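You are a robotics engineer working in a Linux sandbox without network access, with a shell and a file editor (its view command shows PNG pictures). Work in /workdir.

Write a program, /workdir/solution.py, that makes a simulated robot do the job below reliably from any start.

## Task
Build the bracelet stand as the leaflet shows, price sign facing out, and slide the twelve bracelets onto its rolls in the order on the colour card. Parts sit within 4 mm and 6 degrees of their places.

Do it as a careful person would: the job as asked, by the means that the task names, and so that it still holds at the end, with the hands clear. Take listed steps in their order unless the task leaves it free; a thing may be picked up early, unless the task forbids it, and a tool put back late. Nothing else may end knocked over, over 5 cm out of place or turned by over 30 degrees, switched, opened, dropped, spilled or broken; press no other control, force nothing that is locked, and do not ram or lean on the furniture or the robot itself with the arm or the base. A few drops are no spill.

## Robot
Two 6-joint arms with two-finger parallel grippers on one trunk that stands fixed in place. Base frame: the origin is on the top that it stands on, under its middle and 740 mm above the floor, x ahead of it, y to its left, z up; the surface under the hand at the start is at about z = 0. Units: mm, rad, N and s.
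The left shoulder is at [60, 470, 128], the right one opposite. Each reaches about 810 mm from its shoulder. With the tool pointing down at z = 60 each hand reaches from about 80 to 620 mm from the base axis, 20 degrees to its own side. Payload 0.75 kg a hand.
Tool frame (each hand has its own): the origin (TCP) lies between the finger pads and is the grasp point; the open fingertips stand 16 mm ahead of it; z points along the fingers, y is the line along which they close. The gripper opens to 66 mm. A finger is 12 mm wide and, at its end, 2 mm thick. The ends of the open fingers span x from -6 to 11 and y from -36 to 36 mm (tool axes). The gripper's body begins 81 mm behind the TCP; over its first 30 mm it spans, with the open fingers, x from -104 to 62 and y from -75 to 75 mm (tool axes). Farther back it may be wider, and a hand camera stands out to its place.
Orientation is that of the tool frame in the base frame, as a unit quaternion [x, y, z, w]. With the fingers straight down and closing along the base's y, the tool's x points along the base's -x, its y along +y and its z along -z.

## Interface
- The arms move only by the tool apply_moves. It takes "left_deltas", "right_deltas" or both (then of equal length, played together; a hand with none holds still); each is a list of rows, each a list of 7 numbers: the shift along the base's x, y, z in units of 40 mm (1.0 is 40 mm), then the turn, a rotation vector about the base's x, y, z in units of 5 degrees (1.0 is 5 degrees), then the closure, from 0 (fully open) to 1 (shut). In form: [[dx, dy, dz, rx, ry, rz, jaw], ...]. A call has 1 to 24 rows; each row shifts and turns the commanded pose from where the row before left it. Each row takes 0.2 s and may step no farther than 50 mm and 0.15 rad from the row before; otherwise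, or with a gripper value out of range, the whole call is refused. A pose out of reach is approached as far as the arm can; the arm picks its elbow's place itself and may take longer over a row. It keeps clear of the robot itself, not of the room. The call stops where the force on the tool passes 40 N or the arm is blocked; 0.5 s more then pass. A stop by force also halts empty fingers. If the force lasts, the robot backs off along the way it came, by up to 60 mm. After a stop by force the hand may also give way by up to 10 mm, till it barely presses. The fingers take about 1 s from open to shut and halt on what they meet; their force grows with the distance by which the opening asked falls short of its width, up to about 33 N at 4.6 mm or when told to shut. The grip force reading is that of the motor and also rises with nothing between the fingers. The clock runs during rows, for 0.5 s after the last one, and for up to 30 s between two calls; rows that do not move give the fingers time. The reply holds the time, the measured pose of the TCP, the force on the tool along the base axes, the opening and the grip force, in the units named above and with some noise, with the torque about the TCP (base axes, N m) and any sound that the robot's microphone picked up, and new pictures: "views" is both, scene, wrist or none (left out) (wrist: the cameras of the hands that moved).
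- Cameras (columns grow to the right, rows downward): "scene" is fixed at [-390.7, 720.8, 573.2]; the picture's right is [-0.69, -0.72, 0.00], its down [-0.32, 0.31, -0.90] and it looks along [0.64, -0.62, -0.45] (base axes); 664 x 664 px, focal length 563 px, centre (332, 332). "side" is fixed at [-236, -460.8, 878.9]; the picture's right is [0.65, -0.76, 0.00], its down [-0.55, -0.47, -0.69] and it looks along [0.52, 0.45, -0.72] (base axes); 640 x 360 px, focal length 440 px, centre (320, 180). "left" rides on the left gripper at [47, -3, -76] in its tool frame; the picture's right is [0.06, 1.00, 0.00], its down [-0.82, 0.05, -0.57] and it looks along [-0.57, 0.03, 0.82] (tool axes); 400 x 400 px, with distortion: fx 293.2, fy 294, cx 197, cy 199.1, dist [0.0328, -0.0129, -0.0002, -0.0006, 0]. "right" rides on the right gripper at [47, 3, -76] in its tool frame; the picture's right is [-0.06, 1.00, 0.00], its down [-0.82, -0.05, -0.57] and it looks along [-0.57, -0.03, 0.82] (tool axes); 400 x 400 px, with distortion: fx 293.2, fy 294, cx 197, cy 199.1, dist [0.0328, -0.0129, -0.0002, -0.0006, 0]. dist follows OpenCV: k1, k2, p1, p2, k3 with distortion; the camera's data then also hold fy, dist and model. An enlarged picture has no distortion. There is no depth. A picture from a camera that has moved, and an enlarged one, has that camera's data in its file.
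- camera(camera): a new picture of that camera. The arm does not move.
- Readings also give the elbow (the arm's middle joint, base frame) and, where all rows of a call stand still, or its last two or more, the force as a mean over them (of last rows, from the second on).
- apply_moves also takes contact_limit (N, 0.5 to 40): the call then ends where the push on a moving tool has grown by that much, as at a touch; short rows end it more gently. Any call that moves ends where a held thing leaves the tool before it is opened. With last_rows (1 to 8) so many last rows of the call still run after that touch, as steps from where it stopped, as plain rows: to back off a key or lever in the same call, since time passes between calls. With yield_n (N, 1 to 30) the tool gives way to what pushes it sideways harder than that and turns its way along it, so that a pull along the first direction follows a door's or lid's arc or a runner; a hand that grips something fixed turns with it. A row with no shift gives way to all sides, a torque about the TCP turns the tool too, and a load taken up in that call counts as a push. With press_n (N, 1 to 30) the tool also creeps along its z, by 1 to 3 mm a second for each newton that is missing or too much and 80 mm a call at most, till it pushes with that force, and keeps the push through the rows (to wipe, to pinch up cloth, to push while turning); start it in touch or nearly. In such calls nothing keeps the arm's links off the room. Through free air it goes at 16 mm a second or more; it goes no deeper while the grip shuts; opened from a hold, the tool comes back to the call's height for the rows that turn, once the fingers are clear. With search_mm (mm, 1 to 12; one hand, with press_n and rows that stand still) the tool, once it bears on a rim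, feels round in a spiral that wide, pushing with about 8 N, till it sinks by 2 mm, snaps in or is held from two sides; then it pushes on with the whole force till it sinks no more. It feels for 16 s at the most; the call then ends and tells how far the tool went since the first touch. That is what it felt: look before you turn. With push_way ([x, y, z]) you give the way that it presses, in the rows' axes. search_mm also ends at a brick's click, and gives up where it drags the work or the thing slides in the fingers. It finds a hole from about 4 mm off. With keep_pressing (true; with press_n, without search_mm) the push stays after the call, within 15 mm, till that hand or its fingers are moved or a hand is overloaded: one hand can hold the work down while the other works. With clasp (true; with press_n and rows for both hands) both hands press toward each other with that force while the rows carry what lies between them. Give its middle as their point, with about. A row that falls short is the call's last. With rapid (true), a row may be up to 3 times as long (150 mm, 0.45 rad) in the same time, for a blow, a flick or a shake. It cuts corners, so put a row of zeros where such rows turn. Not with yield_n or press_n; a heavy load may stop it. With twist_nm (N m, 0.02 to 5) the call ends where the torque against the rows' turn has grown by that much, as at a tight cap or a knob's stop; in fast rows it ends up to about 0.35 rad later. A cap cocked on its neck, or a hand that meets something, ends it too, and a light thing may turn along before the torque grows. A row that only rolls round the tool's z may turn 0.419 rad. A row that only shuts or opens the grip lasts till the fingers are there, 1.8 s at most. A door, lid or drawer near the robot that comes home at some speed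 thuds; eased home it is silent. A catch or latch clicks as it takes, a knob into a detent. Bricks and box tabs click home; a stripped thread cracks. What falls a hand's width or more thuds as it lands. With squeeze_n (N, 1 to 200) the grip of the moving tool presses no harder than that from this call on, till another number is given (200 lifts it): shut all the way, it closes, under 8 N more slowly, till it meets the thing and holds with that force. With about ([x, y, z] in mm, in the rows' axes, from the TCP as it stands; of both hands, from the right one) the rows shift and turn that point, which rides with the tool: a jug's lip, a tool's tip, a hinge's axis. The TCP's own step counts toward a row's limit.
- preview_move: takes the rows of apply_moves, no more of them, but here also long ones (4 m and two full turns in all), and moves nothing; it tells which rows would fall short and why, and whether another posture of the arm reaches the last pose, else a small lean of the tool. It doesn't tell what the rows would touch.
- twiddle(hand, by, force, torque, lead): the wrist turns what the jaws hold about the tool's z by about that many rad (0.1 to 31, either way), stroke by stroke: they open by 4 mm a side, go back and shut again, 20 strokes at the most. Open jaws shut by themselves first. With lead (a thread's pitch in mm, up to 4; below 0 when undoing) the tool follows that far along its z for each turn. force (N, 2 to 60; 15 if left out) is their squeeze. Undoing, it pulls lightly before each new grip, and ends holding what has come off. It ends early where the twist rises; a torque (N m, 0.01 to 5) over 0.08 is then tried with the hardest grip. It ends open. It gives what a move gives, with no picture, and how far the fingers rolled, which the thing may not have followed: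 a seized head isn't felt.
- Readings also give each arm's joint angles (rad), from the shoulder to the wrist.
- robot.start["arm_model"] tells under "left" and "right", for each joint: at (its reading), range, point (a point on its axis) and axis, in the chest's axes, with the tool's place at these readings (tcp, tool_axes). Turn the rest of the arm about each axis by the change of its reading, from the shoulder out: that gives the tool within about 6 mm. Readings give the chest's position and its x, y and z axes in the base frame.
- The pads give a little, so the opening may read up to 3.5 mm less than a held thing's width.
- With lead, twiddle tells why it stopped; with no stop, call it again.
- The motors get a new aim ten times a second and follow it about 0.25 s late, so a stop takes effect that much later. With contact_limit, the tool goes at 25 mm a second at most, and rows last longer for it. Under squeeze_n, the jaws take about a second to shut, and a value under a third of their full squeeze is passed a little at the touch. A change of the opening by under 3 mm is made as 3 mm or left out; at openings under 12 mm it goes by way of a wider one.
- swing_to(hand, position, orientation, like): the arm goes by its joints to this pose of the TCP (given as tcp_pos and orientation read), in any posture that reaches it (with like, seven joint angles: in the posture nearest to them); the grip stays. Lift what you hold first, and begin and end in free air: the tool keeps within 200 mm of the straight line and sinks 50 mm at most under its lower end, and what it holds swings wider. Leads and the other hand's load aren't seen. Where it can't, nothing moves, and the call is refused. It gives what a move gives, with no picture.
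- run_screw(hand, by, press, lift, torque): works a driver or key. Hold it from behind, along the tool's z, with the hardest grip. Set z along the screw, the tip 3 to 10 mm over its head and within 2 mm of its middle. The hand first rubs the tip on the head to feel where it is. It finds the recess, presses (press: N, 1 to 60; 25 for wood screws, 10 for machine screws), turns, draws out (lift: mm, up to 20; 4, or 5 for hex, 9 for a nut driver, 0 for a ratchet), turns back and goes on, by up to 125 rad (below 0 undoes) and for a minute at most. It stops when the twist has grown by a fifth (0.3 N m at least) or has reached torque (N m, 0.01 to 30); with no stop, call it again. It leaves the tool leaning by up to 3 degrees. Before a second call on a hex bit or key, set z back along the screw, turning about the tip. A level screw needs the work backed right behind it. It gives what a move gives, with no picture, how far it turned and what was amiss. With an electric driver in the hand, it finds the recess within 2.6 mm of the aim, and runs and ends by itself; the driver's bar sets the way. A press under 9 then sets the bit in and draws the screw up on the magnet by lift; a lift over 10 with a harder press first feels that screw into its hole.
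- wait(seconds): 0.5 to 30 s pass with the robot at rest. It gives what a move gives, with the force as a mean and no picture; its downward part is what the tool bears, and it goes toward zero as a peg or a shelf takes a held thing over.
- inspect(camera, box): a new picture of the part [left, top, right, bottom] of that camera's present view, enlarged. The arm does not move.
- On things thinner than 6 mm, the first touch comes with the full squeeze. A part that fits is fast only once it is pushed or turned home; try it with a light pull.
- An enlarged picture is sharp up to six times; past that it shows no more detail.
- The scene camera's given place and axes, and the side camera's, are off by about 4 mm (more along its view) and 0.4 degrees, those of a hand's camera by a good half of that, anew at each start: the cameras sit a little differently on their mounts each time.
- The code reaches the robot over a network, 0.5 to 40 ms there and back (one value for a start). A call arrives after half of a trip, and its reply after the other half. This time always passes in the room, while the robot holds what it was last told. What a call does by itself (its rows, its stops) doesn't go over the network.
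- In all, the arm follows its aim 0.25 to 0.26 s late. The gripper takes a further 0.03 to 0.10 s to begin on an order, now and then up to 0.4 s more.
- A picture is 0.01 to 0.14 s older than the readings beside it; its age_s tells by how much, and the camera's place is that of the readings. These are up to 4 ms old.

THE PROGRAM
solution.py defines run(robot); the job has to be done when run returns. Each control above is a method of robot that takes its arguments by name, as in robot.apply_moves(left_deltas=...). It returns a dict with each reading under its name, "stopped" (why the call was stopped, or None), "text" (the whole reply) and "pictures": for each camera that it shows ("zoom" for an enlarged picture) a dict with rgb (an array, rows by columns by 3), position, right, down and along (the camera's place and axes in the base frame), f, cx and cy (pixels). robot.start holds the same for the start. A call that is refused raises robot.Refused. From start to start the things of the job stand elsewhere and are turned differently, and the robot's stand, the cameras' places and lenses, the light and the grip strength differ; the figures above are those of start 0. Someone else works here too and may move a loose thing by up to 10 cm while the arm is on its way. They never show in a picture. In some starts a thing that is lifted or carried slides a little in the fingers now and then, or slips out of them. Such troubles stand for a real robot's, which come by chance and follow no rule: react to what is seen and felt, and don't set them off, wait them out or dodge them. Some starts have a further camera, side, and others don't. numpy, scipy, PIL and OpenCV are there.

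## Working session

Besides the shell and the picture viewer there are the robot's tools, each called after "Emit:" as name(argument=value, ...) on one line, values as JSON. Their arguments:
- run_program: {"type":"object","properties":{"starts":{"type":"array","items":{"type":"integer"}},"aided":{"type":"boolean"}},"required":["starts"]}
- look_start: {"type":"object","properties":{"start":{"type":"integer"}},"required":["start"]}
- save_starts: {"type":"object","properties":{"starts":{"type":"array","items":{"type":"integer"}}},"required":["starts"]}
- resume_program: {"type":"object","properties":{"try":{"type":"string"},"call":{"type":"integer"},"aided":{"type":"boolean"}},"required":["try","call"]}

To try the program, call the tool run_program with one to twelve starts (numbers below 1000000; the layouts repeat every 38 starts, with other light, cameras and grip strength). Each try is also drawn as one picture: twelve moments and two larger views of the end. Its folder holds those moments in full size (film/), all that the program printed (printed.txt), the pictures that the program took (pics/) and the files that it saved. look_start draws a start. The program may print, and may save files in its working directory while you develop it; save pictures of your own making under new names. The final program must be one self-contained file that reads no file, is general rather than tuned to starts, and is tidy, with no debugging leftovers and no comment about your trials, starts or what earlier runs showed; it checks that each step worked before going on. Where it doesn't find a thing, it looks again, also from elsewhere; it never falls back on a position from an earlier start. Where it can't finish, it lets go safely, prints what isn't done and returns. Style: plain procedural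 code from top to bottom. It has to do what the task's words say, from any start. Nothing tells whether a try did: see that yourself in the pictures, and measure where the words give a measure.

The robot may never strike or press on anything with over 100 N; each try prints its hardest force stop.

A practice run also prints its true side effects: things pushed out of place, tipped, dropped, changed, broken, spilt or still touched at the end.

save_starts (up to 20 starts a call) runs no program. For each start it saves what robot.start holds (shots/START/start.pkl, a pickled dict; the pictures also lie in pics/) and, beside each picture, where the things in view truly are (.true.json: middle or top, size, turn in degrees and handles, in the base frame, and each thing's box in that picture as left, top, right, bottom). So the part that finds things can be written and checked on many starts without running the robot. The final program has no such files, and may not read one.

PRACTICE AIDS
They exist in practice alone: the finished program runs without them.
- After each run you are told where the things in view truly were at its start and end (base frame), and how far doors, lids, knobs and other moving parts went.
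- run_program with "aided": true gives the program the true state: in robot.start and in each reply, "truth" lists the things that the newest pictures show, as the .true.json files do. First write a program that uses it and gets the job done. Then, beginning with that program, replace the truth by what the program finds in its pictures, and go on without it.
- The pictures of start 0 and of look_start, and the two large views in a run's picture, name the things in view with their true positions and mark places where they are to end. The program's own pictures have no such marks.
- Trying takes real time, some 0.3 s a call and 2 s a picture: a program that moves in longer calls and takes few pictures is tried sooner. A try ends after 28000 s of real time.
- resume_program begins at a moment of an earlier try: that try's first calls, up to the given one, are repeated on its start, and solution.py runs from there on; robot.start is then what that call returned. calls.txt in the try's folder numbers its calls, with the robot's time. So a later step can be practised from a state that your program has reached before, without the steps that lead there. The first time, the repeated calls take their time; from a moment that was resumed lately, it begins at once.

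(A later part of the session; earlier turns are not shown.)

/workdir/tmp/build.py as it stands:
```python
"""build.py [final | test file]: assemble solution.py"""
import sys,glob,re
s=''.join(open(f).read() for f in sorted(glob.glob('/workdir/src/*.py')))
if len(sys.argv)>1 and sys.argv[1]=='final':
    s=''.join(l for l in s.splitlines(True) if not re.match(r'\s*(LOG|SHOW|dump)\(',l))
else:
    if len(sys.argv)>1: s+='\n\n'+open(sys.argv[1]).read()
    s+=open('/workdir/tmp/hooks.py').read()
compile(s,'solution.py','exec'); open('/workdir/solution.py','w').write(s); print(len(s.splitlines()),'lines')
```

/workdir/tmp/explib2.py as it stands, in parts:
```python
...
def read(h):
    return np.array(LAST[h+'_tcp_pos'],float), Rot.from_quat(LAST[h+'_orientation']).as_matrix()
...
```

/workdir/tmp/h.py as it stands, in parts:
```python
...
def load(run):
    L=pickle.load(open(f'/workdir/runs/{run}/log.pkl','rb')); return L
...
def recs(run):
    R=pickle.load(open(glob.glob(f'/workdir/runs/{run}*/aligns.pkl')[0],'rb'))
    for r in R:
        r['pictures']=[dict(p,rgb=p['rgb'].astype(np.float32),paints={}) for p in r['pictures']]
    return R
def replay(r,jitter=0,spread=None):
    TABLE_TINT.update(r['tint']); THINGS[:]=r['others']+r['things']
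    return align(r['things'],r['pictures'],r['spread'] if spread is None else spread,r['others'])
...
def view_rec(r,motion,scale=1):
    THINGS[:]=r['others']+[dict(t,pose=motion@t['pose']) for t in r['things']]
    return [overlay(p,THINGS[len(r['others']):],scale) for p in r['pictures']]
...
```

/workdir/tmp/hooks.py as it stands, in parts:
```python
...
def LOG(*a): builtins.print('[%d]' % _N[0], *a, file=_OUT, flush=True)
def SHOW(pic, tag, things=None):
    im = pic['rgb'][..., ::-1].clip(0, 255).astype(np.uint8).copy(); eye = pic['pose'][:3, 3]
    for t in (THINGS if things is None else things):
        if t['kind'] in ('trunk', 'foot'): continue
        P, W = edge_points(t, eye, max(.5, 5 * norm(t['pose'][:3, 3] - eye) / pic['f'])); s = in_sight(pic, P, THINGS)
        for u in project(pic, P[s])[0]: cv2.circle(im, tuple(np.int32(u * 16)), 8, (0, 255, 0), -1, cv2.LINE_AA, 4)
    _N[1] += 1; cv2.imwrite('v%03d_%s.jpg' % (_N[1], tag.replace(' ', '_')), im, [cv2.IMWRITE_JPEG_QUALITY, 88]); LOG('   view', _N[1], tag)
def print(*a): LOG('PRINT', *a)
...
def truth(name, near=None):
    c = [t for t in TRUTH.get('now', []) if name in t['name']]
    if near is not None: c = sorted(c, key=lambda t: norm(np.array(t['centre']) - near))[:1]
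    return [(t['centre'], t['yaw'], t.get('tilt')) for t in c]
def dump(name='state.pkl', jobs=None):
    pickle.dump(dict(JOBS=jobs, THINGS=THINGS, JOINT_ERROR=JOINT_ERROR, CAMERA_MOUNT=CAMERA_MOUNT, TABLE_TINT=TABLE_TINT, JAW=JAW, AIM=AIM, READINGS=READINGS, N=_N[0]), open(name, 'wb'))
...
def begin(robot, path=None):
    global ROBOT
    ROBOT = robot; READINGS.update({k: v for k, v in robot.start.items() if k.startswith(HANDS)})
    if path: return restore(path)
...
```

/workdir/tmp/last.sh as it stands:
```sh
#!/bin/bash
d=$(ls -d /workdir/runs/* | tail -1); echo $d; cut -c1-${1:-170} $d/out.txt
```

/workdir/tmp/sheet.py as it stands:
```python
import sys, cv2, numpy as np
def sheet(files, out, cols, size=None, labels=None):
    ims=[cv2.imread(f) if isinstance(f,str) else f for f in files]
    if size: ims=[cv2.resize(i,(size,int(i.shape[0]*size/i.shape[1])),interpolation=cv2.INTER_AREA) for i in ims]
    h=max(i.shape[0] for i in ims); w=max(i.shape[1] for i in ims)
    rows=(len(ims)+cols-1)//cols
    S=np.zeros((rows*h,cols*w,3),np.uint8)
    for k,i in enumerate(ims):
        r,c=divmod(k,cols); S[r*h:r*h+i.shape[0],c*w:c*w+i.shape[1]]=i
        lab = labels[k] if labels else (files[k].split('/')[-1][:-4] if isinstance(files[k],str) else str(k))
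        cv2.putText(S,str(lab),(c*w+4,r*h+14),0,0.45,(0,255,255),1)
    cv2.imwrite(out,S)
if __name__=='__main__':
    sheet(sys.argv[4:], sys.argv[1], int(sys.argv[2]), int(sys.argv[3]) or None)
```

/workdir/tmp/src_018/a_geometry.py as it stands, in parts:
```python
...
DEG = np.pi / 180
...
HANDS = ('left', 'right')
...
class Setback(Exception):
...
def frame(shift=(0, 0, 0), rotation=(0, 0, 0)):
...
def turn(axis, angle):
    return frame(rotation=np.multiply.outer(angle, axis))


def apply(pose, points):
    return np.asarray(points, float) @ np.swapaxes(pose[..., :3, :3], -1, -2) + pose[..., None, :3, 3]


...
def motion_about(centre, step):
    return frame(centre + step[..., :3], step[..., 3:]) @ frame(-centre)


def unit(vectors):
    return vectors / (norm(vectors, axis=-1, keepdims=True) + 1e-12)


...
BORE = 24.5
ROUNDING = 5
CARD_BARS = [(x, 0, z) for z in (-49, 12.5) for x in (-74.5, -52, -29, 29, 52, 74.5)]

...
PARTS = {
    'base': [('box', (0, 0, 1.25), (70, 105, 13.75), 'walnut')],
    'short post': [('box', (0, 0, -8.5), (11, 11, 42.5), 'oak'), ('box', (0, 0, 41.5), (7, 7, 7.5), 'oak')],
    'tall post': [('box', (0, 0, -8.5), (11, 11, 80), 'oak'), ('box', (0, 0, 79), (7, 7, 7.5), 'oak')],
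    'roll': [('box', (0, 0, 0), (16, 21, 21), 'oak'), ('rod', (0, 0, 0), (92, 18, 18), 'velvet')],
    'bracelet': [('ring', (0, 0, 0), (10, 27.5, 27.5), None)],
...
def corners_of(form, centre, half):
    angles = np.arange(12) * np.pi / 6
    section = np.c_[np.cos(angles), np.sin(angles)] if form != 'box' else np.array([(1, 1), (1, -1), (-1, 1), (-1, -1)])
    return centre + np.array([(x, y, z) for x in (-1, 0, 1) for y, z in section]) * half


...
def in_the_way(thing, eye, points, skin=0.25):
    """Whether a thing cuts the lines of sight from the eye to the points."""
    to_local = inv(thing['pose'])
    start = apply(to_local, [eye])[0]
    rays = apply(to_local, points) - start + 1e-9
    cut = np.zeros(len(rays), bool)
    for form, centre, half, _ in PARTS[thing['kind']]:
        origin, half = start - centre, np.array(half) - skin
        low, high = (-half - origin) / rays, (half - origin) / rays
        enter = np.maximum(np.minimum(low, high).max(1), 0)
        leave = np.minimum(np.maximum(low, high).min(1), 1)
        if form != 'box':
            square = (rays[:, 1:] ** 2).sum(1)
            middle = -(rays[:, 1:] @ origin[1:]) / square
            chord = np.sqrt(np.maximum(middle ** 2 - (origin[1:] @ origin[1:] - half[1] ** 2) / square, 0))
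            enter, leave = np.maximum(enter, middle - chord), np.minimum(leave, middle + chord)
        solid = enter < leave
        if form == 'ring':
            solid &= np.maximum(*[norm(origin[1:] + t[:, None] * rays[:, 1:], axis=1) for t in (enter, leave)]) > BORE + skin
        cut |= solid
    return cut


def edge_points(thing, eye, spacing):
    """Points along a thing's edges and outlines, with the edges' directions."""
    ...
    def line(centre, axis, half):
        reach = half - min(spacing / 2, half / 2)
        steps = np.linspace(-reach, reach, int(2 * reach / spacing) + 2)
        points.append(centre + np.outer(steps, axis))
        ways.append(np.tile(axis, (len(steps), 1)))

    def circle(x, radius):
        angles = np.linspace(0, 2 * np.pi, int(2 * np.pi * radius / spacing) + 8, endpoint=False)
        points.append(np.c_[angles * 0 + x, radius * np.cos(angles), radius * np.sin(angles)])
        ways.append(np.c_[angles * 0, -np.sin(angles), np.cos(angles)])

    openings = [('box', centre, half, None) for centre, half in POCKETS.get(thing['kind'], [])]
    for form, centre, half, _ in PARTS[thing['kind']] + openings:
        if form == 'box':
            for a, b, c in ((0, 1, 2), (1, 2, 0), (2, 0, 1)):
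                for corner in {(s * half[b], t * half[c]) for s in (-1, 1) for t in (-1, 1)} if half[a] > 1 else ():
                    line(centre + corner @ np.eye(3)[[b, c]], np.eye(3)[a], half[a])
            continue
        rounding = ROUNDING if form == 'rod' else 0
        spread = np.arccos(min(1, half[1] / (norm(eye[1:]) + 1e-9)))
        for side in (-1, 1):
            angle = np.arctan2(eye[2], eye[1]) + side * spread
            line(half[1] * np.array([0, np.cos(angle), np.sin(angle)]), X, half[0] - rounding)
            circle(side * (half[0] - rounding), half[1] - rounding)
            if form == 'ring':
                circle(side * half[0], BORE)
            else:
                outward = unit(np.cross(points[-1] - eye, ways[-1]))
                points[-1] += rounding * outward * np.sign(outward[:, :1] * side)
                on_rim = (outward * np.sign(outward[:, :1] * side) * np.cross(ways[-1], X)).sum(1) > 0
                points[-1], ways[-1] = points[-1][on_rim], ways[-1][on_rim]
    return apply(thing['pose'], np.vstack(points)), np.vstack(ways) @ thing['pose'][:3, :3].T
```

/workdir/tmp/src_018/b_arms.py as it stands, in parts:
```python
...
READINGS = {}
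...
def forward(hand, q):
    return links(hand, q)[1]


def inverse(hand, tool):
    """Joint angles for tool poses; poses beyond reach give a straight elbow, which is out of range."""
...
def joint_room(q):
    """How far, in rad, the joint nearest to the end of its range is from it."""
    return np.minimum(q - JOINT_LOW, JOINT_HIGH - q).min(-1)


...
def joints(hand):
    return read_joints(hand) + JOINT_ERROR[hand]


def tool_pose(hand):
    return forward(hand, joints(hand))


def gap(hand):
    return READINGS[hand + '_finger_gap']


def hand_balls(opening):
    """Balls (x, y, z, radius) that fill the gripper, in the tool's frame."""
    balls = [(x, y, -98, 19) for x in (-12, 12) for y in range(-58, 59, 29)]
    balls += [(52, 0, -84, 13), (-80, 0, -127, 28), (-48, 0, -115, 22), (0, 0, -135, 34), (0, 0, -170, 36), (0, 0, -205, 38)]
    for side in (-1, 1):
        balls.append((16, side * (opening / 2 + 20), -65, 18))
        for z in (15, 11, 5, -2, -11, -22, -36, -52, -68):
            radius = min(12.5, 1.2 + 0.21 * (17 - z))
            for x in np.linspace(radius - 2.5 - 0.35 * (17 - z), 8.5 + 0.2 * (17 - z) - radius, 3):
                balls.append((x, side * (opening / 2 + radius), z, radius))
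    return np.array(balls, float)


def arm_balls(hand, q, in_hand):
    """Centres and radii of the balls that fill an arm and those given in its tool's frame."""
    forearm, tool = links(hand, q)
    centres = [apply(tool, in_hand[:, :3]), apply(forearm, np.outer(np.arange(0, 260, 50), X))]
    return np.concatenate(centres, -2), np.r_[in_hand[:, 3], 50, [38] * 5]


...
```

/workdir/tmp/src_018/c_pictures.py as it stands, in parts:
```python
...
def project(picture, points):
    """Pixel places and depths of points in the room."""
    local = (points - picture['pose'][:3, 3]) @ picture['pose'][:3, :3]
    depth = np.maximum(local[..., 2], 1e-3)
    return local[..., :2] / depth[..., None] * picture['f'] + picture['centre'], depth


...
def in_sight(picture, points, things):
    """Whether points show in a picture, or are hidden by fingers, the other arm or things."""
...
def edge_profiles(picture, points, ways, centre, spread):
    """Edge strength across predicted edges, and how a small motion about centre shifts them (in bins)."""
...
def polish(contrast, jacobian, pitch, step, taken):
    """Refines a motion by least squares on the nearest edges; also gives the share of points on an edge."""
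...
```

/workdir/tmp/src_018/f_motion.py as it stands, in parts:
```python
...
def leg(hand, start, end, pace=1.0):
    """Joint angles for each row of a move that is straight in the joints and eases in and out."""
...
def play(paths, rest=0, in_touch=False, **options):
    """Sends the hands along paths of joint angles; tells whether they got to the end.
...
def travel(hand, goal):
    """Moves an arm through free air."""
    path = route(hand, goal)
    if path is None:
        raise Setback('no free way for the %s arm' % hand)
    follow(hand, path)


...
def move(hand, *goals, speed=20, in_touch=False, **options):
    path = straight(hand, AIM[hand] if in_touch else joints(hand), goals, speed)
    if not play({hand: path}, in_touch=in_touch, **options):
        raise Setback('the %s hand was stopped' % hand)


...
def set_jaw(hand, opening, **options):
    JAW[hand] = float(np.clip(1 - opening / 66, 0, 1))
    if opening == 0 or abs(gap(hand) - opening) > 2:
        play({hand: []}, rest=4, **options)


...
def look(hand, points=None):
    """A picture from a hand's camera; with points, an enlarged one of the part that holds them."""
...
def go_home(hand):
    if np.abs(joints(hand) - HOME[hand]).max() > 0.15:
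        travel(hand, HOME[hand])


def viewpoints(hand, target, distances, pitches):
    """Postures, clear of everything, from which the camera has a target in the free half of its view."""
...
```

View /workdir/tmp/a.png

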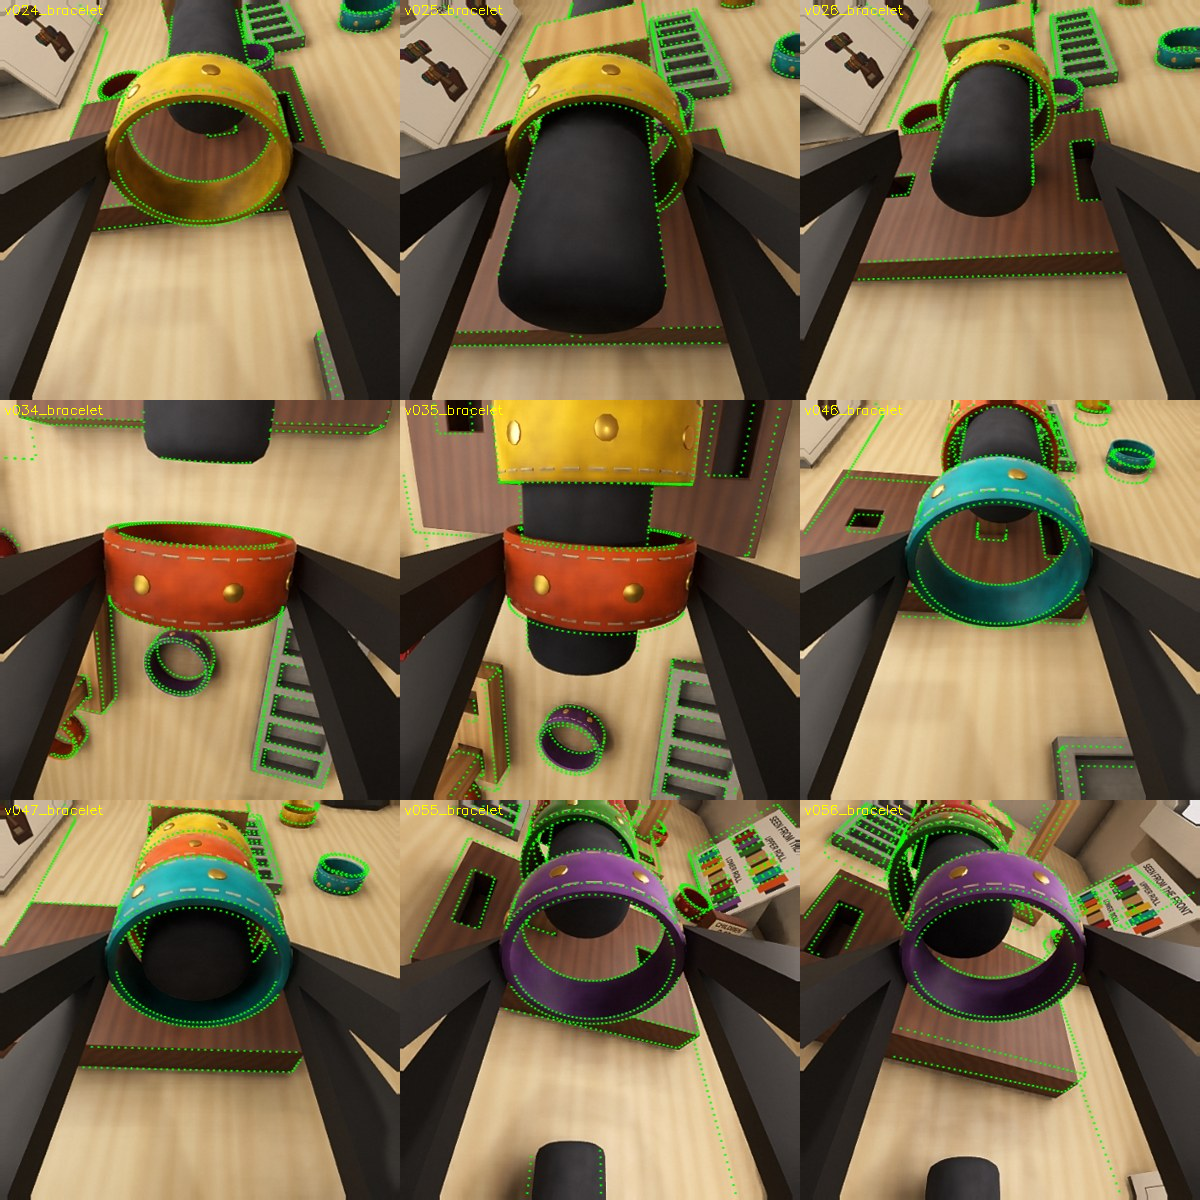

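```bash
cd /workdir; cat > tmp/q.py <<'E'
from h import *
R=recs('018')
seen=set()
for r in R:
    if r['things'][0]['kind']=='bracelet' and r['things'][0]['hand'] and r['N'] not in seen:
        seen.add(r['N']); p=r['pictures'][0]; T=forward(p['hand'],p['joints'])
        print(r['N'],p['hand'][0],r['things'][0]['colour'],p['joints'],T[:3,3].round(),T[:3,2])
E
cd tmp; python3 q.py; sed -n '303,310p' ../runs/018_start13/calls.txt; ls ../runs/018_start13 | grep -v "^v" | tr '\n' ' '
```

```text
166 l yellow [-0.14  0.17  2.31 -1.57  1.21 -0.44] [369. 239. 121.] [ 0.08 -0.96 -0.28]
169 l yellow [-0.41  0.24  2.28 -1.87  1.08 -0.35] [364. 157. 114.] [ 0.12 -0.96 -0.23]
191 r red [0.7  0.4  1.69 1.21 0.92 1.73] [354. -29. 123.] [-0.19  0.82 -0.54]
194 r red [0.84 0.55 1.5  1.26 0.76 1.81] [351.  51. 111.] [-0.13  0.84 -0.52]
213 l orange [-0.67 -0.07  2.02 -0.04  0.85 -2.21] [356. 227. 130.] [ 0.24 -0.23 -0.94]
216 l orange [-0.79  0.05  1.94 -0.03  0.78 -2.32] [354. 168. 118.] [ 0.24 -0.27 -0.93]
222 l orange [-0.88  0.2   1.71  0.35  1.33  0.54] [357. 218. 122.] [ 0.2   0.28 -0.94]
225 l orange [-0.96  0.31  1.56  0.35  1.36  0.47] [355. 161. 121.] [ 0.23  0.24 -0.94]
244 r green [0.67 0.45 1.87 1.74 0.97 1.23] [356. -29. 110.] [-0.11  0.95 -0.29]
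247 r green [0.78 0.55 1.73 1.86 0.92 1.19] [351.  30. 112.] [-0.1   0.97 -0.22]
266 l teal [-0.12  0.23  2.27 -1.52  1.28 -0.69] [366. 241. 115.] [ 0.01 -0.97 -0.26]
269 l teal [-0.25  0.23  2.26 -1.63  1.21 -0.68] [365. 201. 119.] [ 0.02 -0.97 -0.25]
283 l teal [-0.14  0.19  2.35 -1.62  1.23 -0.36] [363. 239. 115.] [ 0.1  -0.96 -0.25]
286 l teal [-0.24  0.24  2.33 -1.78  1.24 -0.31] [364. 204. 117.] [ 0.11 -0.98 -0.17]
305 r purple [0.75 0.36 2.   2.04 0.79 0.26] [354. -26. 121.] [ 0.1   0.96 -0.27]
308 r purple [0.75 0.46 1.89 2.11 0.89 0.16] [368.  -1. 124.] [ 0.08  0.98 -0.16]
323 r purple [0.71 0.39 1.89 1.75 0.81 0.74] [360. -25. 113.] [-0.01  0.93 -0.36]
338 r purple [0.71 0.39 1.89 1.74 0.81 0.75] [360. -24. 114.] [-0.    0.93 -0.36]
342 r purple [0.71 0.4  1.89 1.77 0.83 0.71] [360. -23. 120.] [-0.01  0.94 -0.33]
345 r purple [0.78 0.44 1.91 2.05 0.84 0.51] [348.   3. 115.] [ 0.04  0.97 -0.23]
487 l green [-0.11  0.32  1.79 -1.39  1.34 -1.09] [466. 233. 186.] [-0.   -0.96 -0.27]
490 l green [-0.29  0.34  1.77 -1.55  1.17 -1.07] [464. 155. 193.] [ 0.04 -0.98 -0.22]
511 r yellow [0.57 0.48 1.55 1.55 0.91 1.04] [457. -31. 177.] [ 0.04  0.96 -0.28]
514 r yellow [0.7  0.63 1.29 1.57 0.82 1.1 ] [450.  52. 182.] [ 0.02  0.97 -0.24]
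520 r yellow [ 0.6   0.45  1.7   1.97  0.91 -0.36] [451. -28. 190.] [ 0.16  0.98 -0.08]
523 r yellow [ 0.75  0.59  1.43  1.94  0.68 -0.24] [451.  58. 190.] [ 0.18  0.98 -0.13]
542 l purple [-0.1   0.36  1.72 -1.36  1.43 -1.37] [469. 236. 192.] [-0.07 -0.97 -0.25]
545 l purple [-0.23  0.35  1.75 -1.49  1.28 -1.34] [462. 178. 195.] [-0.02 -0.98 -0.21]
565 r teal [0.59 0.45 1.6  1.65 0.83 0.71] [455. -28. 182.] [ 0.11  0.96 -0.26]
568 r teal [0.69 0.56 1.41 1.63 0.77 0.79] [451.  33. 188.] [ 0.08  0.97 -0.24]
587 l red [-0.12  0.24  1.84 -1.43  1.25 -0.85] [468. 232. 203.] [ 0.09 -0.96 -0.27]
590 l red [-0.18  0.3   1.84 -1.54  1.25 -0.76] [465. 202. 196.] [ 0.07 -0.98 -0.19]
608 l orange [-0.88  0.53  1.07  0.01  0.86 -2.29] [462. -14. 192.] [ 0.41 -0.48 -0.78]
611 l orange [-0.83  0.37  1.34 -0.06  0.68 -2.23] [459.  25. 196.] [ 0.43 -0.53 -0.73]
303 599.9 s apply_moves
304 602.0 s apply_moves
305 602.0 s camera
306 603.8 s apply_moves
307 605.6 s apply_moves
308 605.6 s camera
309 607.1 s apply_moves
310 608.5 s apply_moves
aligns.pkl calls.txt film film.png out.txt pics printed.txt s153.pkl s175.pkl s199.pkl s231.pkl s252.pkl s291.pkl s350.pkl s387.pkl s472.pkl s495.pkl s528.pkl s551.pkl s573.pkl s595.pkl s618.pkl s91.pkl solution.py state.pkl 
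```

```bash
cd /workdir; cat > tmp/e7.py <<'E'
def run(robot):
    begin(robot, '/workdir/runs/018_start13/s291.pkl')
    hand = 'right'
    T0 = tool_pose(hand)
    for k in range(9):
        p = look(hand); SHOW(p, 'x', [])
        T = tool_pose(hand)
        LOG(T[:3, 3], T[:3, 2], READINGS['right_ft_force'], gap(hand))
        LOG('   ', truth('bracelet', T[:3, 3]), truth('roll', T[:3, 3]), truth('roll', np.array([395, -150, 21])))
        move(hand, frame((0, 3.5 * (k + 1), 0)) @ T0, speed=4)
E
python3 tmp/build.py tmp/e7.py
```

```text
1702 lines
```

Emit:
resume_program(try="018_start13", call=306, aided=true)

```text
start 13: the program ran to its end; ended at 615 s after 18 calls; force stops 1, the hardest at 40 N; side effects: stand roll is still touched; picture: runs/019_start13/film.png
truly, at the start (base frame, mm): weighted stand base middle [395.0, 100.0, 15.0], turned -90.0 degrees; short oak post middle [490.0, 318.0, 57.0], turned -90.0 degrees; velvet roll middle [395.0, -150.0, 21.0], turned -90.0 degrees; studded bracelet middle [305.0, 530.0, 10.0], turned -124.0 degrees; studded bracelet middle [531.0, 469.0, 10.0], turned 72.0 degrees; studded bracelet middle [398.0, 253.0, 10.0], turned 109.0 degrees; studded bracelet middle [470.0, -13.0, 10.0], turned 94.0 degrees; studded bracelet middle [366.0, -321.0, 10.0], turned 137.0 degrees; studded bracelet middle [326.0, -25.0, 10.0], turned -150.0 degrees; tall oak post middle [490.0, 382.0, 95.0], turned -90.0 degrees; velvet roll middle [469.0, -202.0, 21.0], turned -80.0 degrees; studded bracelet middle [574.0, 276.0, 10.0], turned 102.0 degrees; studded bracelet middle [395.0, 344.0, 10.0], turned 59.0 degrees; studded bracelet middle [163.0, 216.0, 10.0], turned -73.0 degrees; studded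 bracelet middle [190.0, -288.0, 10.0], turned 56.0 degrees; studded bracelet middle [182.0, -88.0, 10.0], turned 179.0 degrees
truly, at the end (base frame, mm): weighted stand base middle [395.0, 100.0, 15.0], turned -90.0 degrees; short oak post middle [360.0, 100.0, 61.0], turned -180.0 degrees; velvet roll middle [402.0, -110.0, 21.0], turned -88.0 degrees; studded bracelet middle [359.0, 173.0, 109.0], turned 91.0 degrees; studded bracelet middle [531.0, 469.0, 10.0], turned 72.0 degrees; studded bracelet middle [360.0, 129.0, 109.0], turned 90.0 degrees; studded bracelet middle [360.0, 72.0, 109.0], turned -91.0 degrees; studded bracelet middle [360.0, 51.0, 109.0], turned -93.0 degrees; studded bracelet middle [377.0, -19.0, 27.0], turned -28.0 degrees; tall oak post middle [490.0, 382.0, 95.0], turned -90.0 degrees; velvet roll middle [360.0, 100.0, 116.0], turned -90.0 degrees; studded bracelet middle [574.0, 276.0, 10.0], turned 102.0 degrees; studded bracelet middle [395.0, 344.0, 10.0], turned 59.0 degrees; studded bracelet middle [163.0, 216.0, 10.0], turned -73.0 degrees; studded bracelet middle [190.0, -288.0, 10.0], turned 56.0 degrees; studded bracelet middle [182.0, -88.0, 10.0], turned 179.0 degrees
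```

```bash
cd /workdir; tmp/last.sh 200 | grep -v view
```

```text
/workdir/runs/019_start13
[292] [365.06 -25.37 127.49] [ 0.09  0.98 -0.16] [-5.6, -4.4, 13.2] 56.4
[292]     [([363.0, -15.0, 125.0], -87.0, 76)] [([360.0, 100.0, 116.0], -90.0, 0)] [([404.0, -141.0, 21.0], -88.0, 0)]
[293] TEXT ['heard: thud']
[294] [367.77 -22.89 127.75] [ 0.09  0.98 -0.16] [-3.8, -5.5, 12.4] 66.0
[294]     [([360.0, 51.0, 109.0], -93.0, 164)] [([360.0, 100.0, 116.0], -90.0, 0)] [([406.0, -139.0, 21.0], -88.0, 0)]
[296] [369.66 -20.4  127.69] [ 0.11  0.98 -0.16] [-2.5, -4.7, 11.6] 66.0
[296]     [([360.0, 51.0, 109.0], -93.0, 164)] [([360.0, 100.0, 116.0], -90.0, 0)] [([407.0, -136.0, 21.0], -89.0, 0)]
[298] [368.2  -17.23 126.42] [ 0.1   0.98 -0.16] [-2.3, -6.8, 11.3] 66.0
[298]     [([360.0, 51.0, 109.0], -93.0, 164)] [([360.0, 100.0, 116.0], -90.0, 0)] [([408.0, -133.0, 21.0], -88.0, 0)]
[300] [368.8  -13.66 126.24] [ 0.1   0.98 -0.16] [0.2, -4.6, 9.6] 66.0
[300]     [([360.0, 51.0, 109.0], -93.0, 164)] [([360.0, 100.0, 116.0], -90.0, 0)] [([408.0, -130.0, 21.0], -89.0, 0)]
[302] [367.85  -9.23 127.86] [ 0.1   0.98 -0.16] [1.3, -5.2, 9.5] 66.0
[302]     [([360.0, 51.0, 109.0], -93.0, 164)] [([360.0, 100.0, 116.0], -90.0, 0)] [([407.0, -125.0, 21.0], -88.0, 0)]
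[304] [366.18  -4.9  127.56] [ 0.09  0.98 -0.16] [2.3, -5.0, 11.0] 66.0
[304]     [([360.0, 51.0, 109.0], -93.0, 164)] [([360.0, 100.0, 116.0], -90.0, 0)] [([405.0, -121.0, 21.0], -88.0, 0)]
[306] [363.41   0.85 127.38] [ 0.09  0.98 -0.16] [1.8, -3.5, 8.6] 66.0
[306]     [([360.0, 51.0, 109.0], -93.0, 164)] [([360.0, 100.0, 116.0], -90.0, 0)] [([403.0, -115.0, 21.0], -88.0, 0)]
[308] [363.71   3.68 127.83] [ 0.09  0.98 -0.16] [2.8, -3.8, 8.3] 66.0
[308]     [([360.0, 51.0, 109.0], -93.0, 164)] [([360.0, 100.0, 116.0], -90.0, 0)] [([402.0, -112.0, 21.0], -88.0, 0)]
[309] real time 140 cpu 1
```

```bash
cd /workdir; cat > tmp/e8.py <<'E'
def run(robot):
    begin(robot, '/workdir/runs/009_start13/s1.pkl')
    out = []
    for hand in HANDS: go_home(hand); set_jaw(hand, 66)
    T = frame((330, 60, 260)) @ turn(Z, 50 * DEG) @ turn(Y, 110 * DEG) @ turn(Z, np.pi)
    q = inverse('right', T); LOG(q)
    if joint_room(q) < 0: T = T @ turn(Z, np.pi); q = inverse('right', T); LOG(q)
    travel('right', q)
    mid = apply(T, [(0, 0, -125)])[0]
    post, cams = viewpoints('left', mid, (300, 360), (5, 15, 40, 70))
    d = unit(cams[:, :3, 3] - mid)
    for want in (T[:3, 1], -T[:3, 1], T[:3, 2]):
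        k = np.argmax(d @ want); LOG('dir', (d @ want).max())
        if (d @ want).max() < 0.7: continue
        travel('left', post[k])
        for roll in (0, -45, -90, -135, 45, 90):
            q2 = q.copy(); q2[5] = q[5] + roll * DEG
            if joint_room(q2) < 0: continue
            play({'right': leg('right', joints('right'), q2)})
            p = look('left', apply(tool_pose('right'), corners_of('box', np.array((0, 0, -120)), np.array((90, 70, 110)))))
            out.append(dict(p, tool=tool_pose('right'), q=joints('right'), rgb=p['rgb'].astype(np.uint8)))
        play({'right': leg('right', joints('right'), q)})
        go_home('left')
    pickle.dump(out, open('grip.pkl', 'wb'))
E
python3 tmp/build.py tmp/e8.py
```

```text
1716 lines
```

Emit:
resume_program(try="009_start13", call=81)

```text
start 13: the program ran to its end; ended at 180 s after 28 calls; force stops 0; side effects: none; picture: runs/020_start13/film.png
truly, at the start (base frame, mm): weighted stand base middle [395.0, 100.0, 15.0], turned -90.0 degrees; short oak post middle [490.0, 318.0, 57.0], turned -90.0 degrees; velvet roll middle [395.0, -150.0, 21.0], turned -90.0 degrees; studded bracelet middle [305.0, 530.0, 10.0], turned -124.0 degrees; studded bracelet middle [531.0, 469.0, 10.0], turned 72.0 degrees; studded bracelet middle [398.0, 253.0, 10.0], turned 109.0 degrees; studded bracelet middle [470.0, -13.0, 10.0], turned 94.0 degrees; studded bracelet middle [366.0, -321.0, 10.0], turned 137.0 degrees; studded bracelet middle [326.0, -25.0, 10.0], turned -150.0 degrees; tall oak post middle [490.0, 382.0, 95.0], turned -90.0 degrees; velvet roll middle [469.0, -202.0, 21.0], turned -80.0 degrees; studded bracelet middle [574.0, 276.0, 10.0], turned 102.0 degrees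; studded bracelet middle [395.0, 344.0, 10.0], turned 59.0 degrees; studded bracelet middle [163.0, 216.0, 10.0], turned -73.0 degrees; studded bracelet middle [190.0, -288.0, 10.0], turned 56.0 degrees; studded bracelet middle [182.0, -88.0, 10.0], turned 179.0 degrees
truly, at the end (base frame, mm): weighted stand base middle [395.0, 100.0, 15.0], turned -90.0 degrees; short oak post middle [490.0, 318.0, 57.0], turned -90.0 degrees; velvet roll middle [395.0, -150.0, 21.0], turned -90.0 degrees; studded bracelet middle [305.0, 530.0, 10.0], turned -124.0 degrees; studded bracelet middle [531.0, 469.0, 10.0], turned 72.0 degrees; studded bracelet middle [398.0, 253.0, 10.0], turned 109.0 degrees; studded bracelet middle [470.0, -13.0, 10.0], turned 94.0 degrees; studded bracelet middle [366.0, -321.0, 10.0], turned 137.0 degrees; studded bracelet middle [326.0, -25.0, 10.0], turned -150.0 degrees; tall oak post middle [490.0, 382.0, 95.0], turned -90.0 degrees; velvet roll middle [469.0, -202.0, 21.0], turned -80.0 degrees; studded bracelet middle [574.0, 276.0, 10.0], turned 102.0 degrees; studded bracelet middle [395.0, 344.0, 10.0], turned 59.0 degrees; studded bracelet middle [163.0, 216.0, 10.0], turned -73.0 degrees; studded bracelet middle [190.0, -288.0, 10.0], turned 56.0 degrees; studded bracelet middle [182.0, -88.0, 10.0], turned 179.0 degrees
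```

```bash
cd /workdir; tmp/last.sh 200 | grep -v view; cat > tmp/q.py <<'E'
from h import *
G=pickle.load(open(glob.glob('/workdir/runs/020*/grip.pkl')[0],'rb'))
ims=[]
for p in G:
    im=((p['rgb'][...,::-1]/255.)**0.5*255).astype(np.uint8).copy()
    c,r=arm_balls('right',p['q'],hand_balls(66))
    u,d=project(p,c)
    m=np.zeros(im.shape[:2],np.uint8)
    for uu,dd,rr in zip(u,d,r):
        if dd>40: cv2.circle(m,tuple(np.int32(uu)),int(rr*p['f']/dd),1,-1)
    cv2.drawContours(im,cv2.findContours(m,cv2.RETR_LIST,cv2.CHAIN_APPROX_NONE)[0],-1,(0,255,0),1)
    ims.append(im)
while len(ims)%3: ims.append(ims[0]*0)
cv2.imwrite('a.png',np.vstack([np.hstack(ims[i:i+3]) for i in range(0,min(9,len(ims)),3)])); print(len(G))
E
cd tmp; python3 q.py
```

```text
/workdir/runs/020_start13
[81] [ 1.2   0.22  1.61 -1.27  0.32 -1.78]
[83] dir 0.17298739392508905
[83] dir 0.9961946980917425
[96] dir 0.8920860693004025
[109] real time 16 cpu 1
8
```

View /workdir/tmp/a.png

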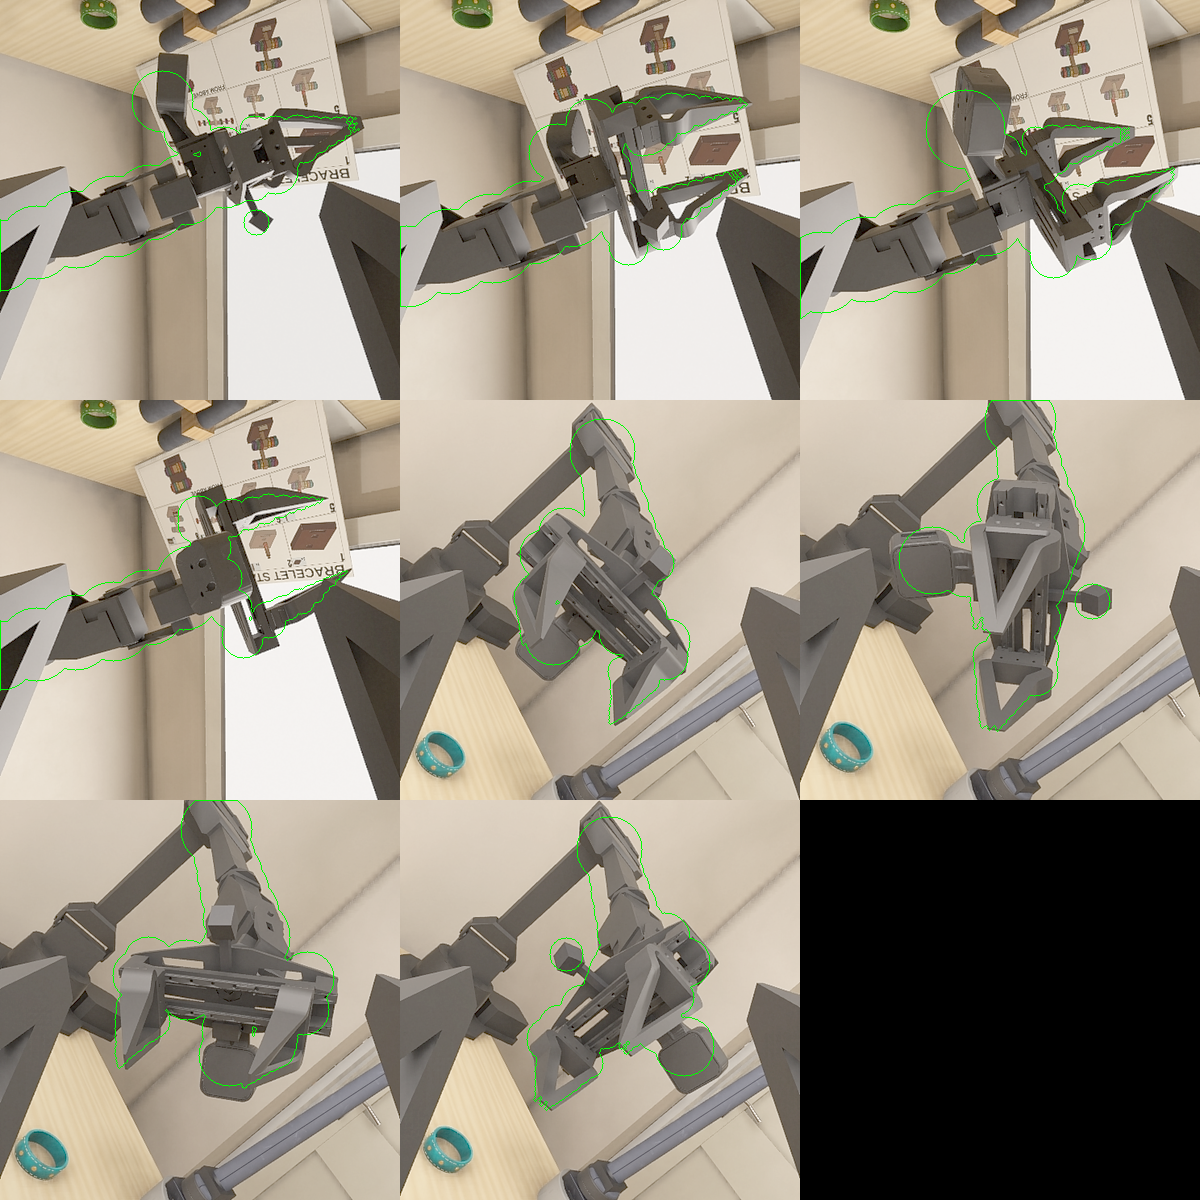

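```bash
cd /workdir; python3 - <<'E'
p='src/b_arms.py'; s=open(p).read()
old=s[s.index("    balls = [(x, y, -98, 19)"):s.index("    for side in (-1, 1):\n        balls.append((16")]
new='''    balls = [(x, y, -94, 19) for x in (-12, 12) for y in range(-60, 61, 30)]
    balls += [(x, y, z, 17) for x, z in ((-97, -110), (-78, -119)) for y in (-10, 10)]
    balls += [(54, 0, -82, 14), (-50, 0, -125, 20), (0, 0, -135, 34), (0, 0, -170, 36), (0, 0, -205, 38)]
'''
s=s.replace(old,new); open(p,'w').write(s)
E
cd tmp; sed -i "s/for i in range(0,min(9,len(ims)),3)/for i in range(0,6,3)/" q.py; python3 q.py
```

```text
8
```

View /workdir/tmp/a.png

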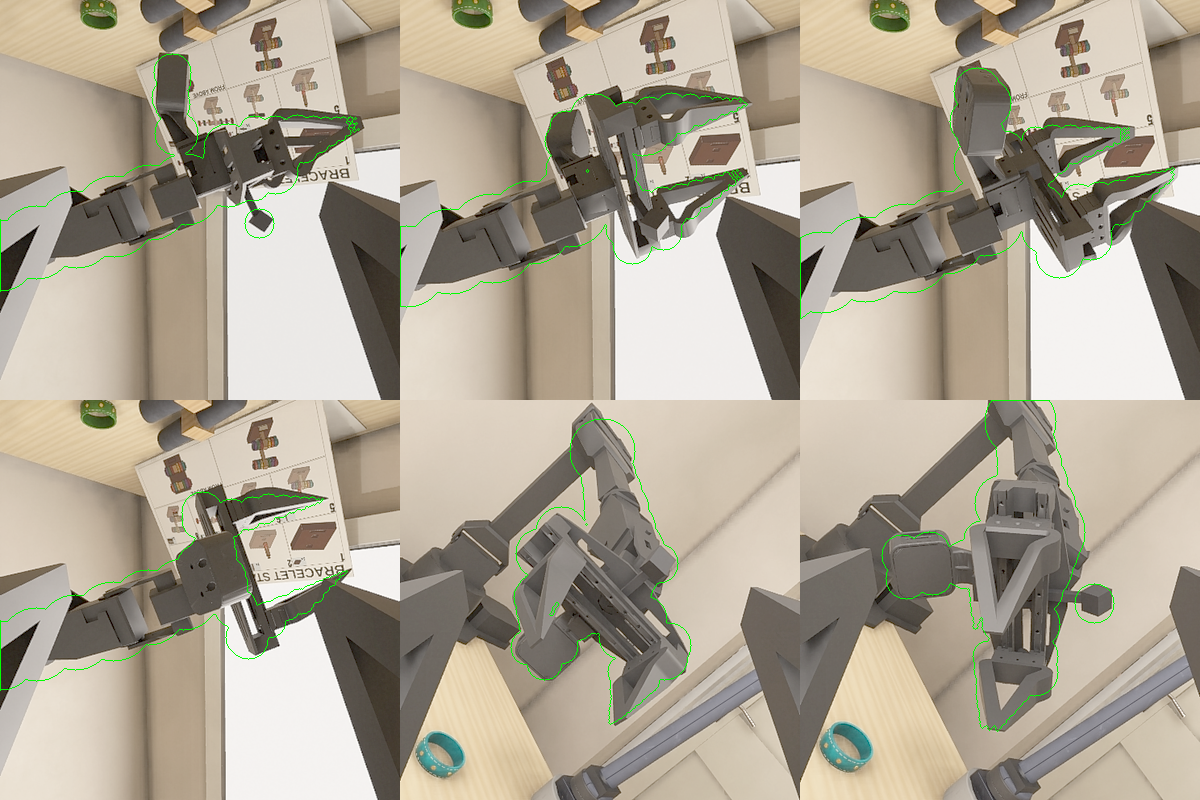

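```bash
cd /workdir; cat > tmp/q.py <<'E'
from h import *
R=recs('018')
ims=[]
for N in (166,175):
    r=[r for r in R if r['N']==N and r['things'][0]['kind']=='bracelet'][0]
    im=view_rec(r,r['res'][0],3)[0]
    ims.append(im[100:750,280:920] if N==166 else im[60:710,280:920])
cv2.imwrite('a.png',np.hstack(ims))
E
cd tmp; python3 q.py; grep -h -A12 -m1 "bracelet" ../shots/13/pics/000_scene.true.json | tr -d ' \n' | cut -c1-400
```

```text
{"time_s":0.0,"things":[{"name":"weightedstandbase","centre":[395.0,100.0,15.0],"size":[140.0,210.0,30.0],"yaw":-90.0,"tilt":0,"foot_top_z":[0.0,30.0],"box":[254,285,332,386]},{"name":"shortoakpost","centre":[490.0,318.0,57.0],"size":[22.0,22.0,102.0],"yaw":-90.0,"tilt":0,"foot_top_z":[6.0,108.0],"box":[190,263,209,289]},{"name":"velvetroll","centre":[395.0,-150.0,21.0],"size":[184.0,42.0,42.0],"y
```

View /workdir/tmp/a.png

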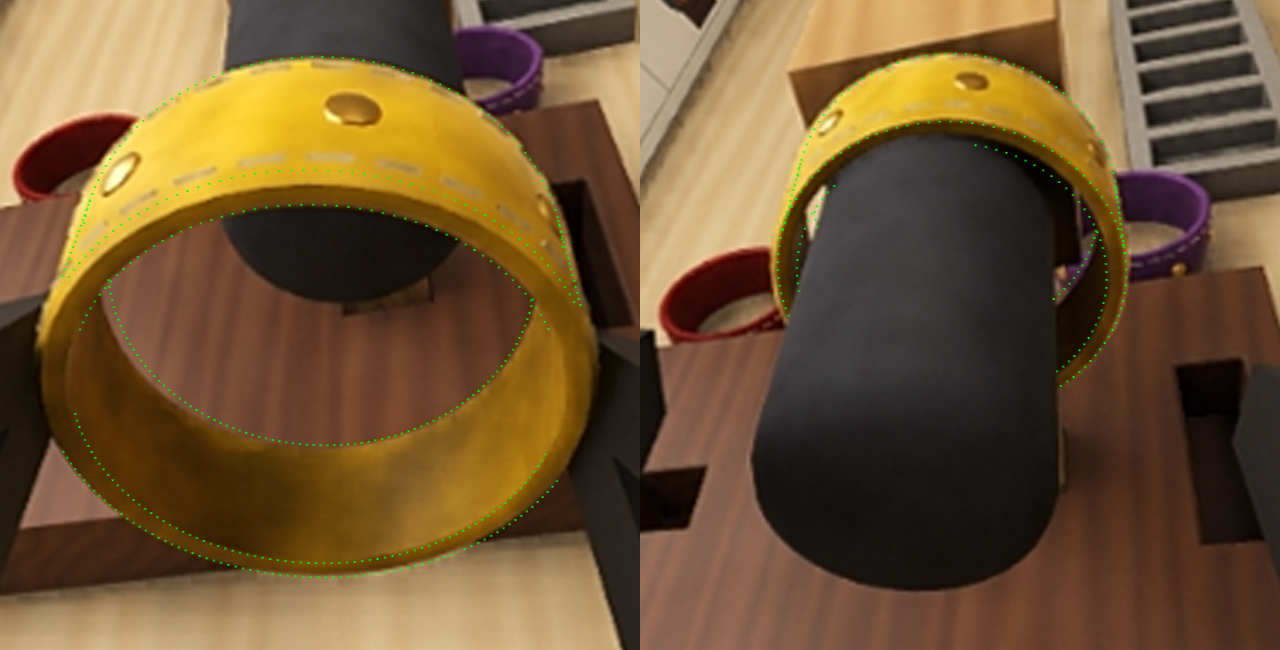

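```bash
cd /workdir; python3 - <<'E'
p='src/a_geometry.py'; s=open(p).read()
s=s.replace("ROUNDING = 5\n","ROUNDING = {'box': 0, 'rod': 5, 'ring': 1.2}\n")
s=s.replace("origin, half = start - centre, np.array(half) - skin\n","origin, half = start - centre, half - ROUNDING[form] * X - skin\n")
i=s.index("    def circle(x, radius):"); j=s.index("    openings = [")
s=s[:i]+'''    def rim(core, side, flank, rounding):
        angles = np.linspace(0, 2 * np.pi, int(2 * np.pi * core[1] / spacing) + 8, endpoint=False)
        radial = np.c_[angles * 0, np.cos(angles), np.sin(angles)]
        centres, along = side * core[0] * X + core[1] * radial, np.cross(X, radial)
        normals = unit(np.cross(centres - eye, along))
        normals *= np.sign(normals[:, :1] * side)
        shown = (normals * radial).sum(1) * flank > 0
        points.append((centres + rounding * normals)[shown])
        ways.append(along[shown])

'''+s[j:]
i=s.index("        rounding = ROUNDING if form"); j=s.index("    return apply(thing['pose'], np.vstack(points))")
s=s[:i]+'''        rounding, spread = ROUNDING[form], np.arccos(min(1, half[1] / (norm(eye[1:]) + 1e-9)))
        for side in (-1, 1):
            angle = np.arctan2(eye[2], eye[1]) + side * spread
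            if spread > 0:
                line(half[1] * np.array([0, np.cos(angle), np.sin(angle)]), X, half[0] - rounding)
            rim((half[0] - rounding, half[1] - rounding), side, 1, rounding)
            if form == 'ring':
                rim((half[0] - rounding, BORE + rounding), side, -1, rounding)
'''+s[j:]
open(p,'w').write(s)
E
cat > tmp/r5.py <<'E'
from h import *
from scipy.optimize import minimize
R=recs('018')
def resid(r, things, pic):
    P=[];J=[];C=[];PI=[]
    eye=pic['pose'][:3,3]
    for t in things:
        pts,ways=edge_points(t,eye,1.5); s=in_sight(pic,pts,things+r['others'])&(np.abs((unit(pts-eye)*ways).sum(1))<0.97)
        if s.sum()>4:
            c,j,pitch,_,_=edge_profiles(pic,pts[s],ways[s],things[0]['pose'][:3,3],np.full(6,1e-4)); C.append(c);J.append(j)
    C=np.vstack(C);J=np.vstack(J); sp=np.array([9,9,9,.2,.2,.2])
    step,share,_=polish(C,J,np.full(len(C),.4),np.zeros(6),(np.zeros(6),sp))
    x=J@step+40; v=np.array([np.interp(a,np.arange(81),c) for a,c in zip(x,C)]); 
    return step,np.mean(v/(C[:,32:49].max(1)+2)),share
rings=[r for r in R if r['things'][0]['kind']=='bracelet' and len(r['things'])==1 and r['res'][1]>.6 and norm(r['things'][0]['pose'][:3,3]-r['pictures'][0]['pose'][:3,3])<160][::2]
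print(len(rings))
for r in rings: r['fit']=replay(r)[0]@r['things'][0]['pose']
def score(B,W,rho):
    global BORE
    BORE=B; PARTS['bracelet']=[('ring',(0,0,0),(W,27.5,27.5),None)]; ROUNDING['ring']=rho
    out=[]
    for r in rings:
        t=dict(r['things'][0],pose=r['fit'])
        for _ in range(2):
            step,v,sh=resid(r,[t],r['pictures'][0]); t['pose']=motion_about(t['pose'][:3,3],step)@t['pose']
        out.append((v,sh))
    return np.mean(out,0)
for B,W,rho in [(24.5,10,1.2),(24.5,10,0.6),(24.5,10,0.9),(24.5,10,1.5),(24.2,10,1.2),(24.8,10,1.2),(24.5,9.6,1.2),(24.5,10.4,1.2),(24.0,10,1.2)]: print(B,W,rho,score(B,W,rho).round(3)*100)
E
cd tmp; python3 r5.py
```

```text
28
24.5 10 1.2 [78.9 91.3]
24.5 10 0.6 [75.2 86.3]
24.5 10 0.9 [76.7 88.1]
24.5 10 1.5 [79.6 92.6]
24.2 10 1.2 [78.9 91.3]
24.8 10 1.2 [78.9 91.3]
24.5 9.6 1.2 [78.4 91.7]
24.5 10.4 1.2 [74.7 85.9]
24.0 10 1.2 [78.9 91.3]
```

```bash
cd /workdir/tmp; python3 - <<'E'
s=open('r5.py').read()
s=s.replace("    global BORE\n    BORE=B;","    import h\n    h.BORE=B;")
s=s[:s.index("for B,W,rho in")]+'''
if __name__=='__main__':
  for B in (24.2,24.5,24.8,25.1):
    for W in (9.6,9.8,10,10.2): print(B,W,[(score(B,W,rho)*100).round(1).tolist() for rho in (1.0,1.25,1.5)])
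'''
open('r5.py','w').write(s)
E
python3 r5.py
```

```text
28
24.2 9.6 [[78.3, 90.9], [78.9, 91.7], [77.9, 90.8]]
24.2 9.8 [[77.0, 88.5], [78.6, 91.2], [79.4, 92.2]]
24.2 10 [[74.6, 86.7], [76.5, 87.7], [78.0, 90.7]]
24.2 10.2 [[72.8, 84.0], [74.5, 86.9], [76.1, 87.5]]
24.5 9.6 [[78.9, 91.9], [78.3, 91.5], [76.4, 90.1]]
24.5 9.8 [[79.2, 92.4], [79.6, 92.7], [79.2, 92.5]]
24.5 10 [[77.5, 89.5], [79.0, 91.8], [79.6, 92.6]]
24.5 10.2 [[75.8, 87.0], [77.3, 88.9], [78.9, 91.6]]
24.8 9.6 [[76.9, 90.1], [75.3, 89.0], [73.1, 86.0]]
24.8 9.8 [[78.8, 92.5], [77.7, 91.2], [76.1, 89.5]]
24.8 10 [[78.6, 92.1], [78.7, 92.1], [78.0, 91.5]]
24.8 10.2 [[77.3, 89.4], [78.6, 92.1], [78.5, 92.1]]
25.1 9.6 [[72.7, 84.9], [70.3, 81.1], [67.8, 78.1]]
25.1 9.8 [[75.9, 88.1], [73.5, 85.0], [71.0, 81.2]]
25.1 10 [[77.4, 90.3], [75.9, 88.0], [73.6, 84.8]]
25.1 10.2 [[77.2, 90.4], [76.8, 89.2], [75.6, 88.1]]
```

```bash
cd /workdir; sed -i "s/'ring': 1.2}/'ring': 1.5}/" src/a_geometry.py; cd tmp; cat > r6.py <<'E'
from r5 import *
rolls=[r for r in R if r['things'][0]['kind']=='roll' and r['res'][1]>.75 and r['pictures'][0]['f']<300 and norm(r['things'][0]['pose'][:3,3]-r['pictures'][0]['pose'][:3,3])<230 and len(r['things'])<4]
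print(len(rolls))
for r in rolls: r['fit']=replay(r)[0]
def sc(L,rad,rho):
    PARTS['roll'][1]=('rod',(0,0,0),(L,rad,rad),'velvet'); ROUNDING['rod']=rho; out=[]
    for r in rolls:
        t=dict(r['things'][0],pose=r['fit']@r['things'][0]['pose']); rr=dict(others=r['others']+[dict(x,pose=r['fit']@x['pose']) for x in r['things'][1:]])
        for _ in range(2):
            step,v,sh=resid(rr,[t],r['pictures'][0]); t['pose']=motion_about(t['pose'][:3,3],step)@t['pose']
        out.append((v,sh))
    return (np.mean(out,0)*100).round(1).tolist()
for L,rad in ((91,18),(92,18),(93,18),(92,17.7),(92,18.3)): print(L,rad,[sc(L,rad,rho) for rho in (3,4,5,6,7,8)])
E
python3 r6.py
```

```text
28
22
91 18 [[80.1, 91.3], [80.4, 91.4], [80.3, 92.2], [80.2, 91.2], [78.5, 89.4], [77.3, 88.4]]
92 18 [[80.9, 92.5], [82.2, 93.7], [82.9, 94.1], [82.7, 94.1], [82.0, 93.2], [80.7, 92.3]]
93 18 [[76.7, 86.8], [78.8, 89.4], [81.1, 91.8], [82.1, 93.5], [82.4, 93.5], [81.7, 93.2]]
92 17.7 [[78.8, 89.5], [79.8, 91.1], [80.4, 91.5], [80.0, 91.4], [79.8, 91.0], [77.2, 88.1]]
92 18.3 [[78.4, 89.4], [79.2, 91.3], [79.7, 92.2], [80.0, 92.5], [79.4, 91.4], [78.0, 90.4]]
```

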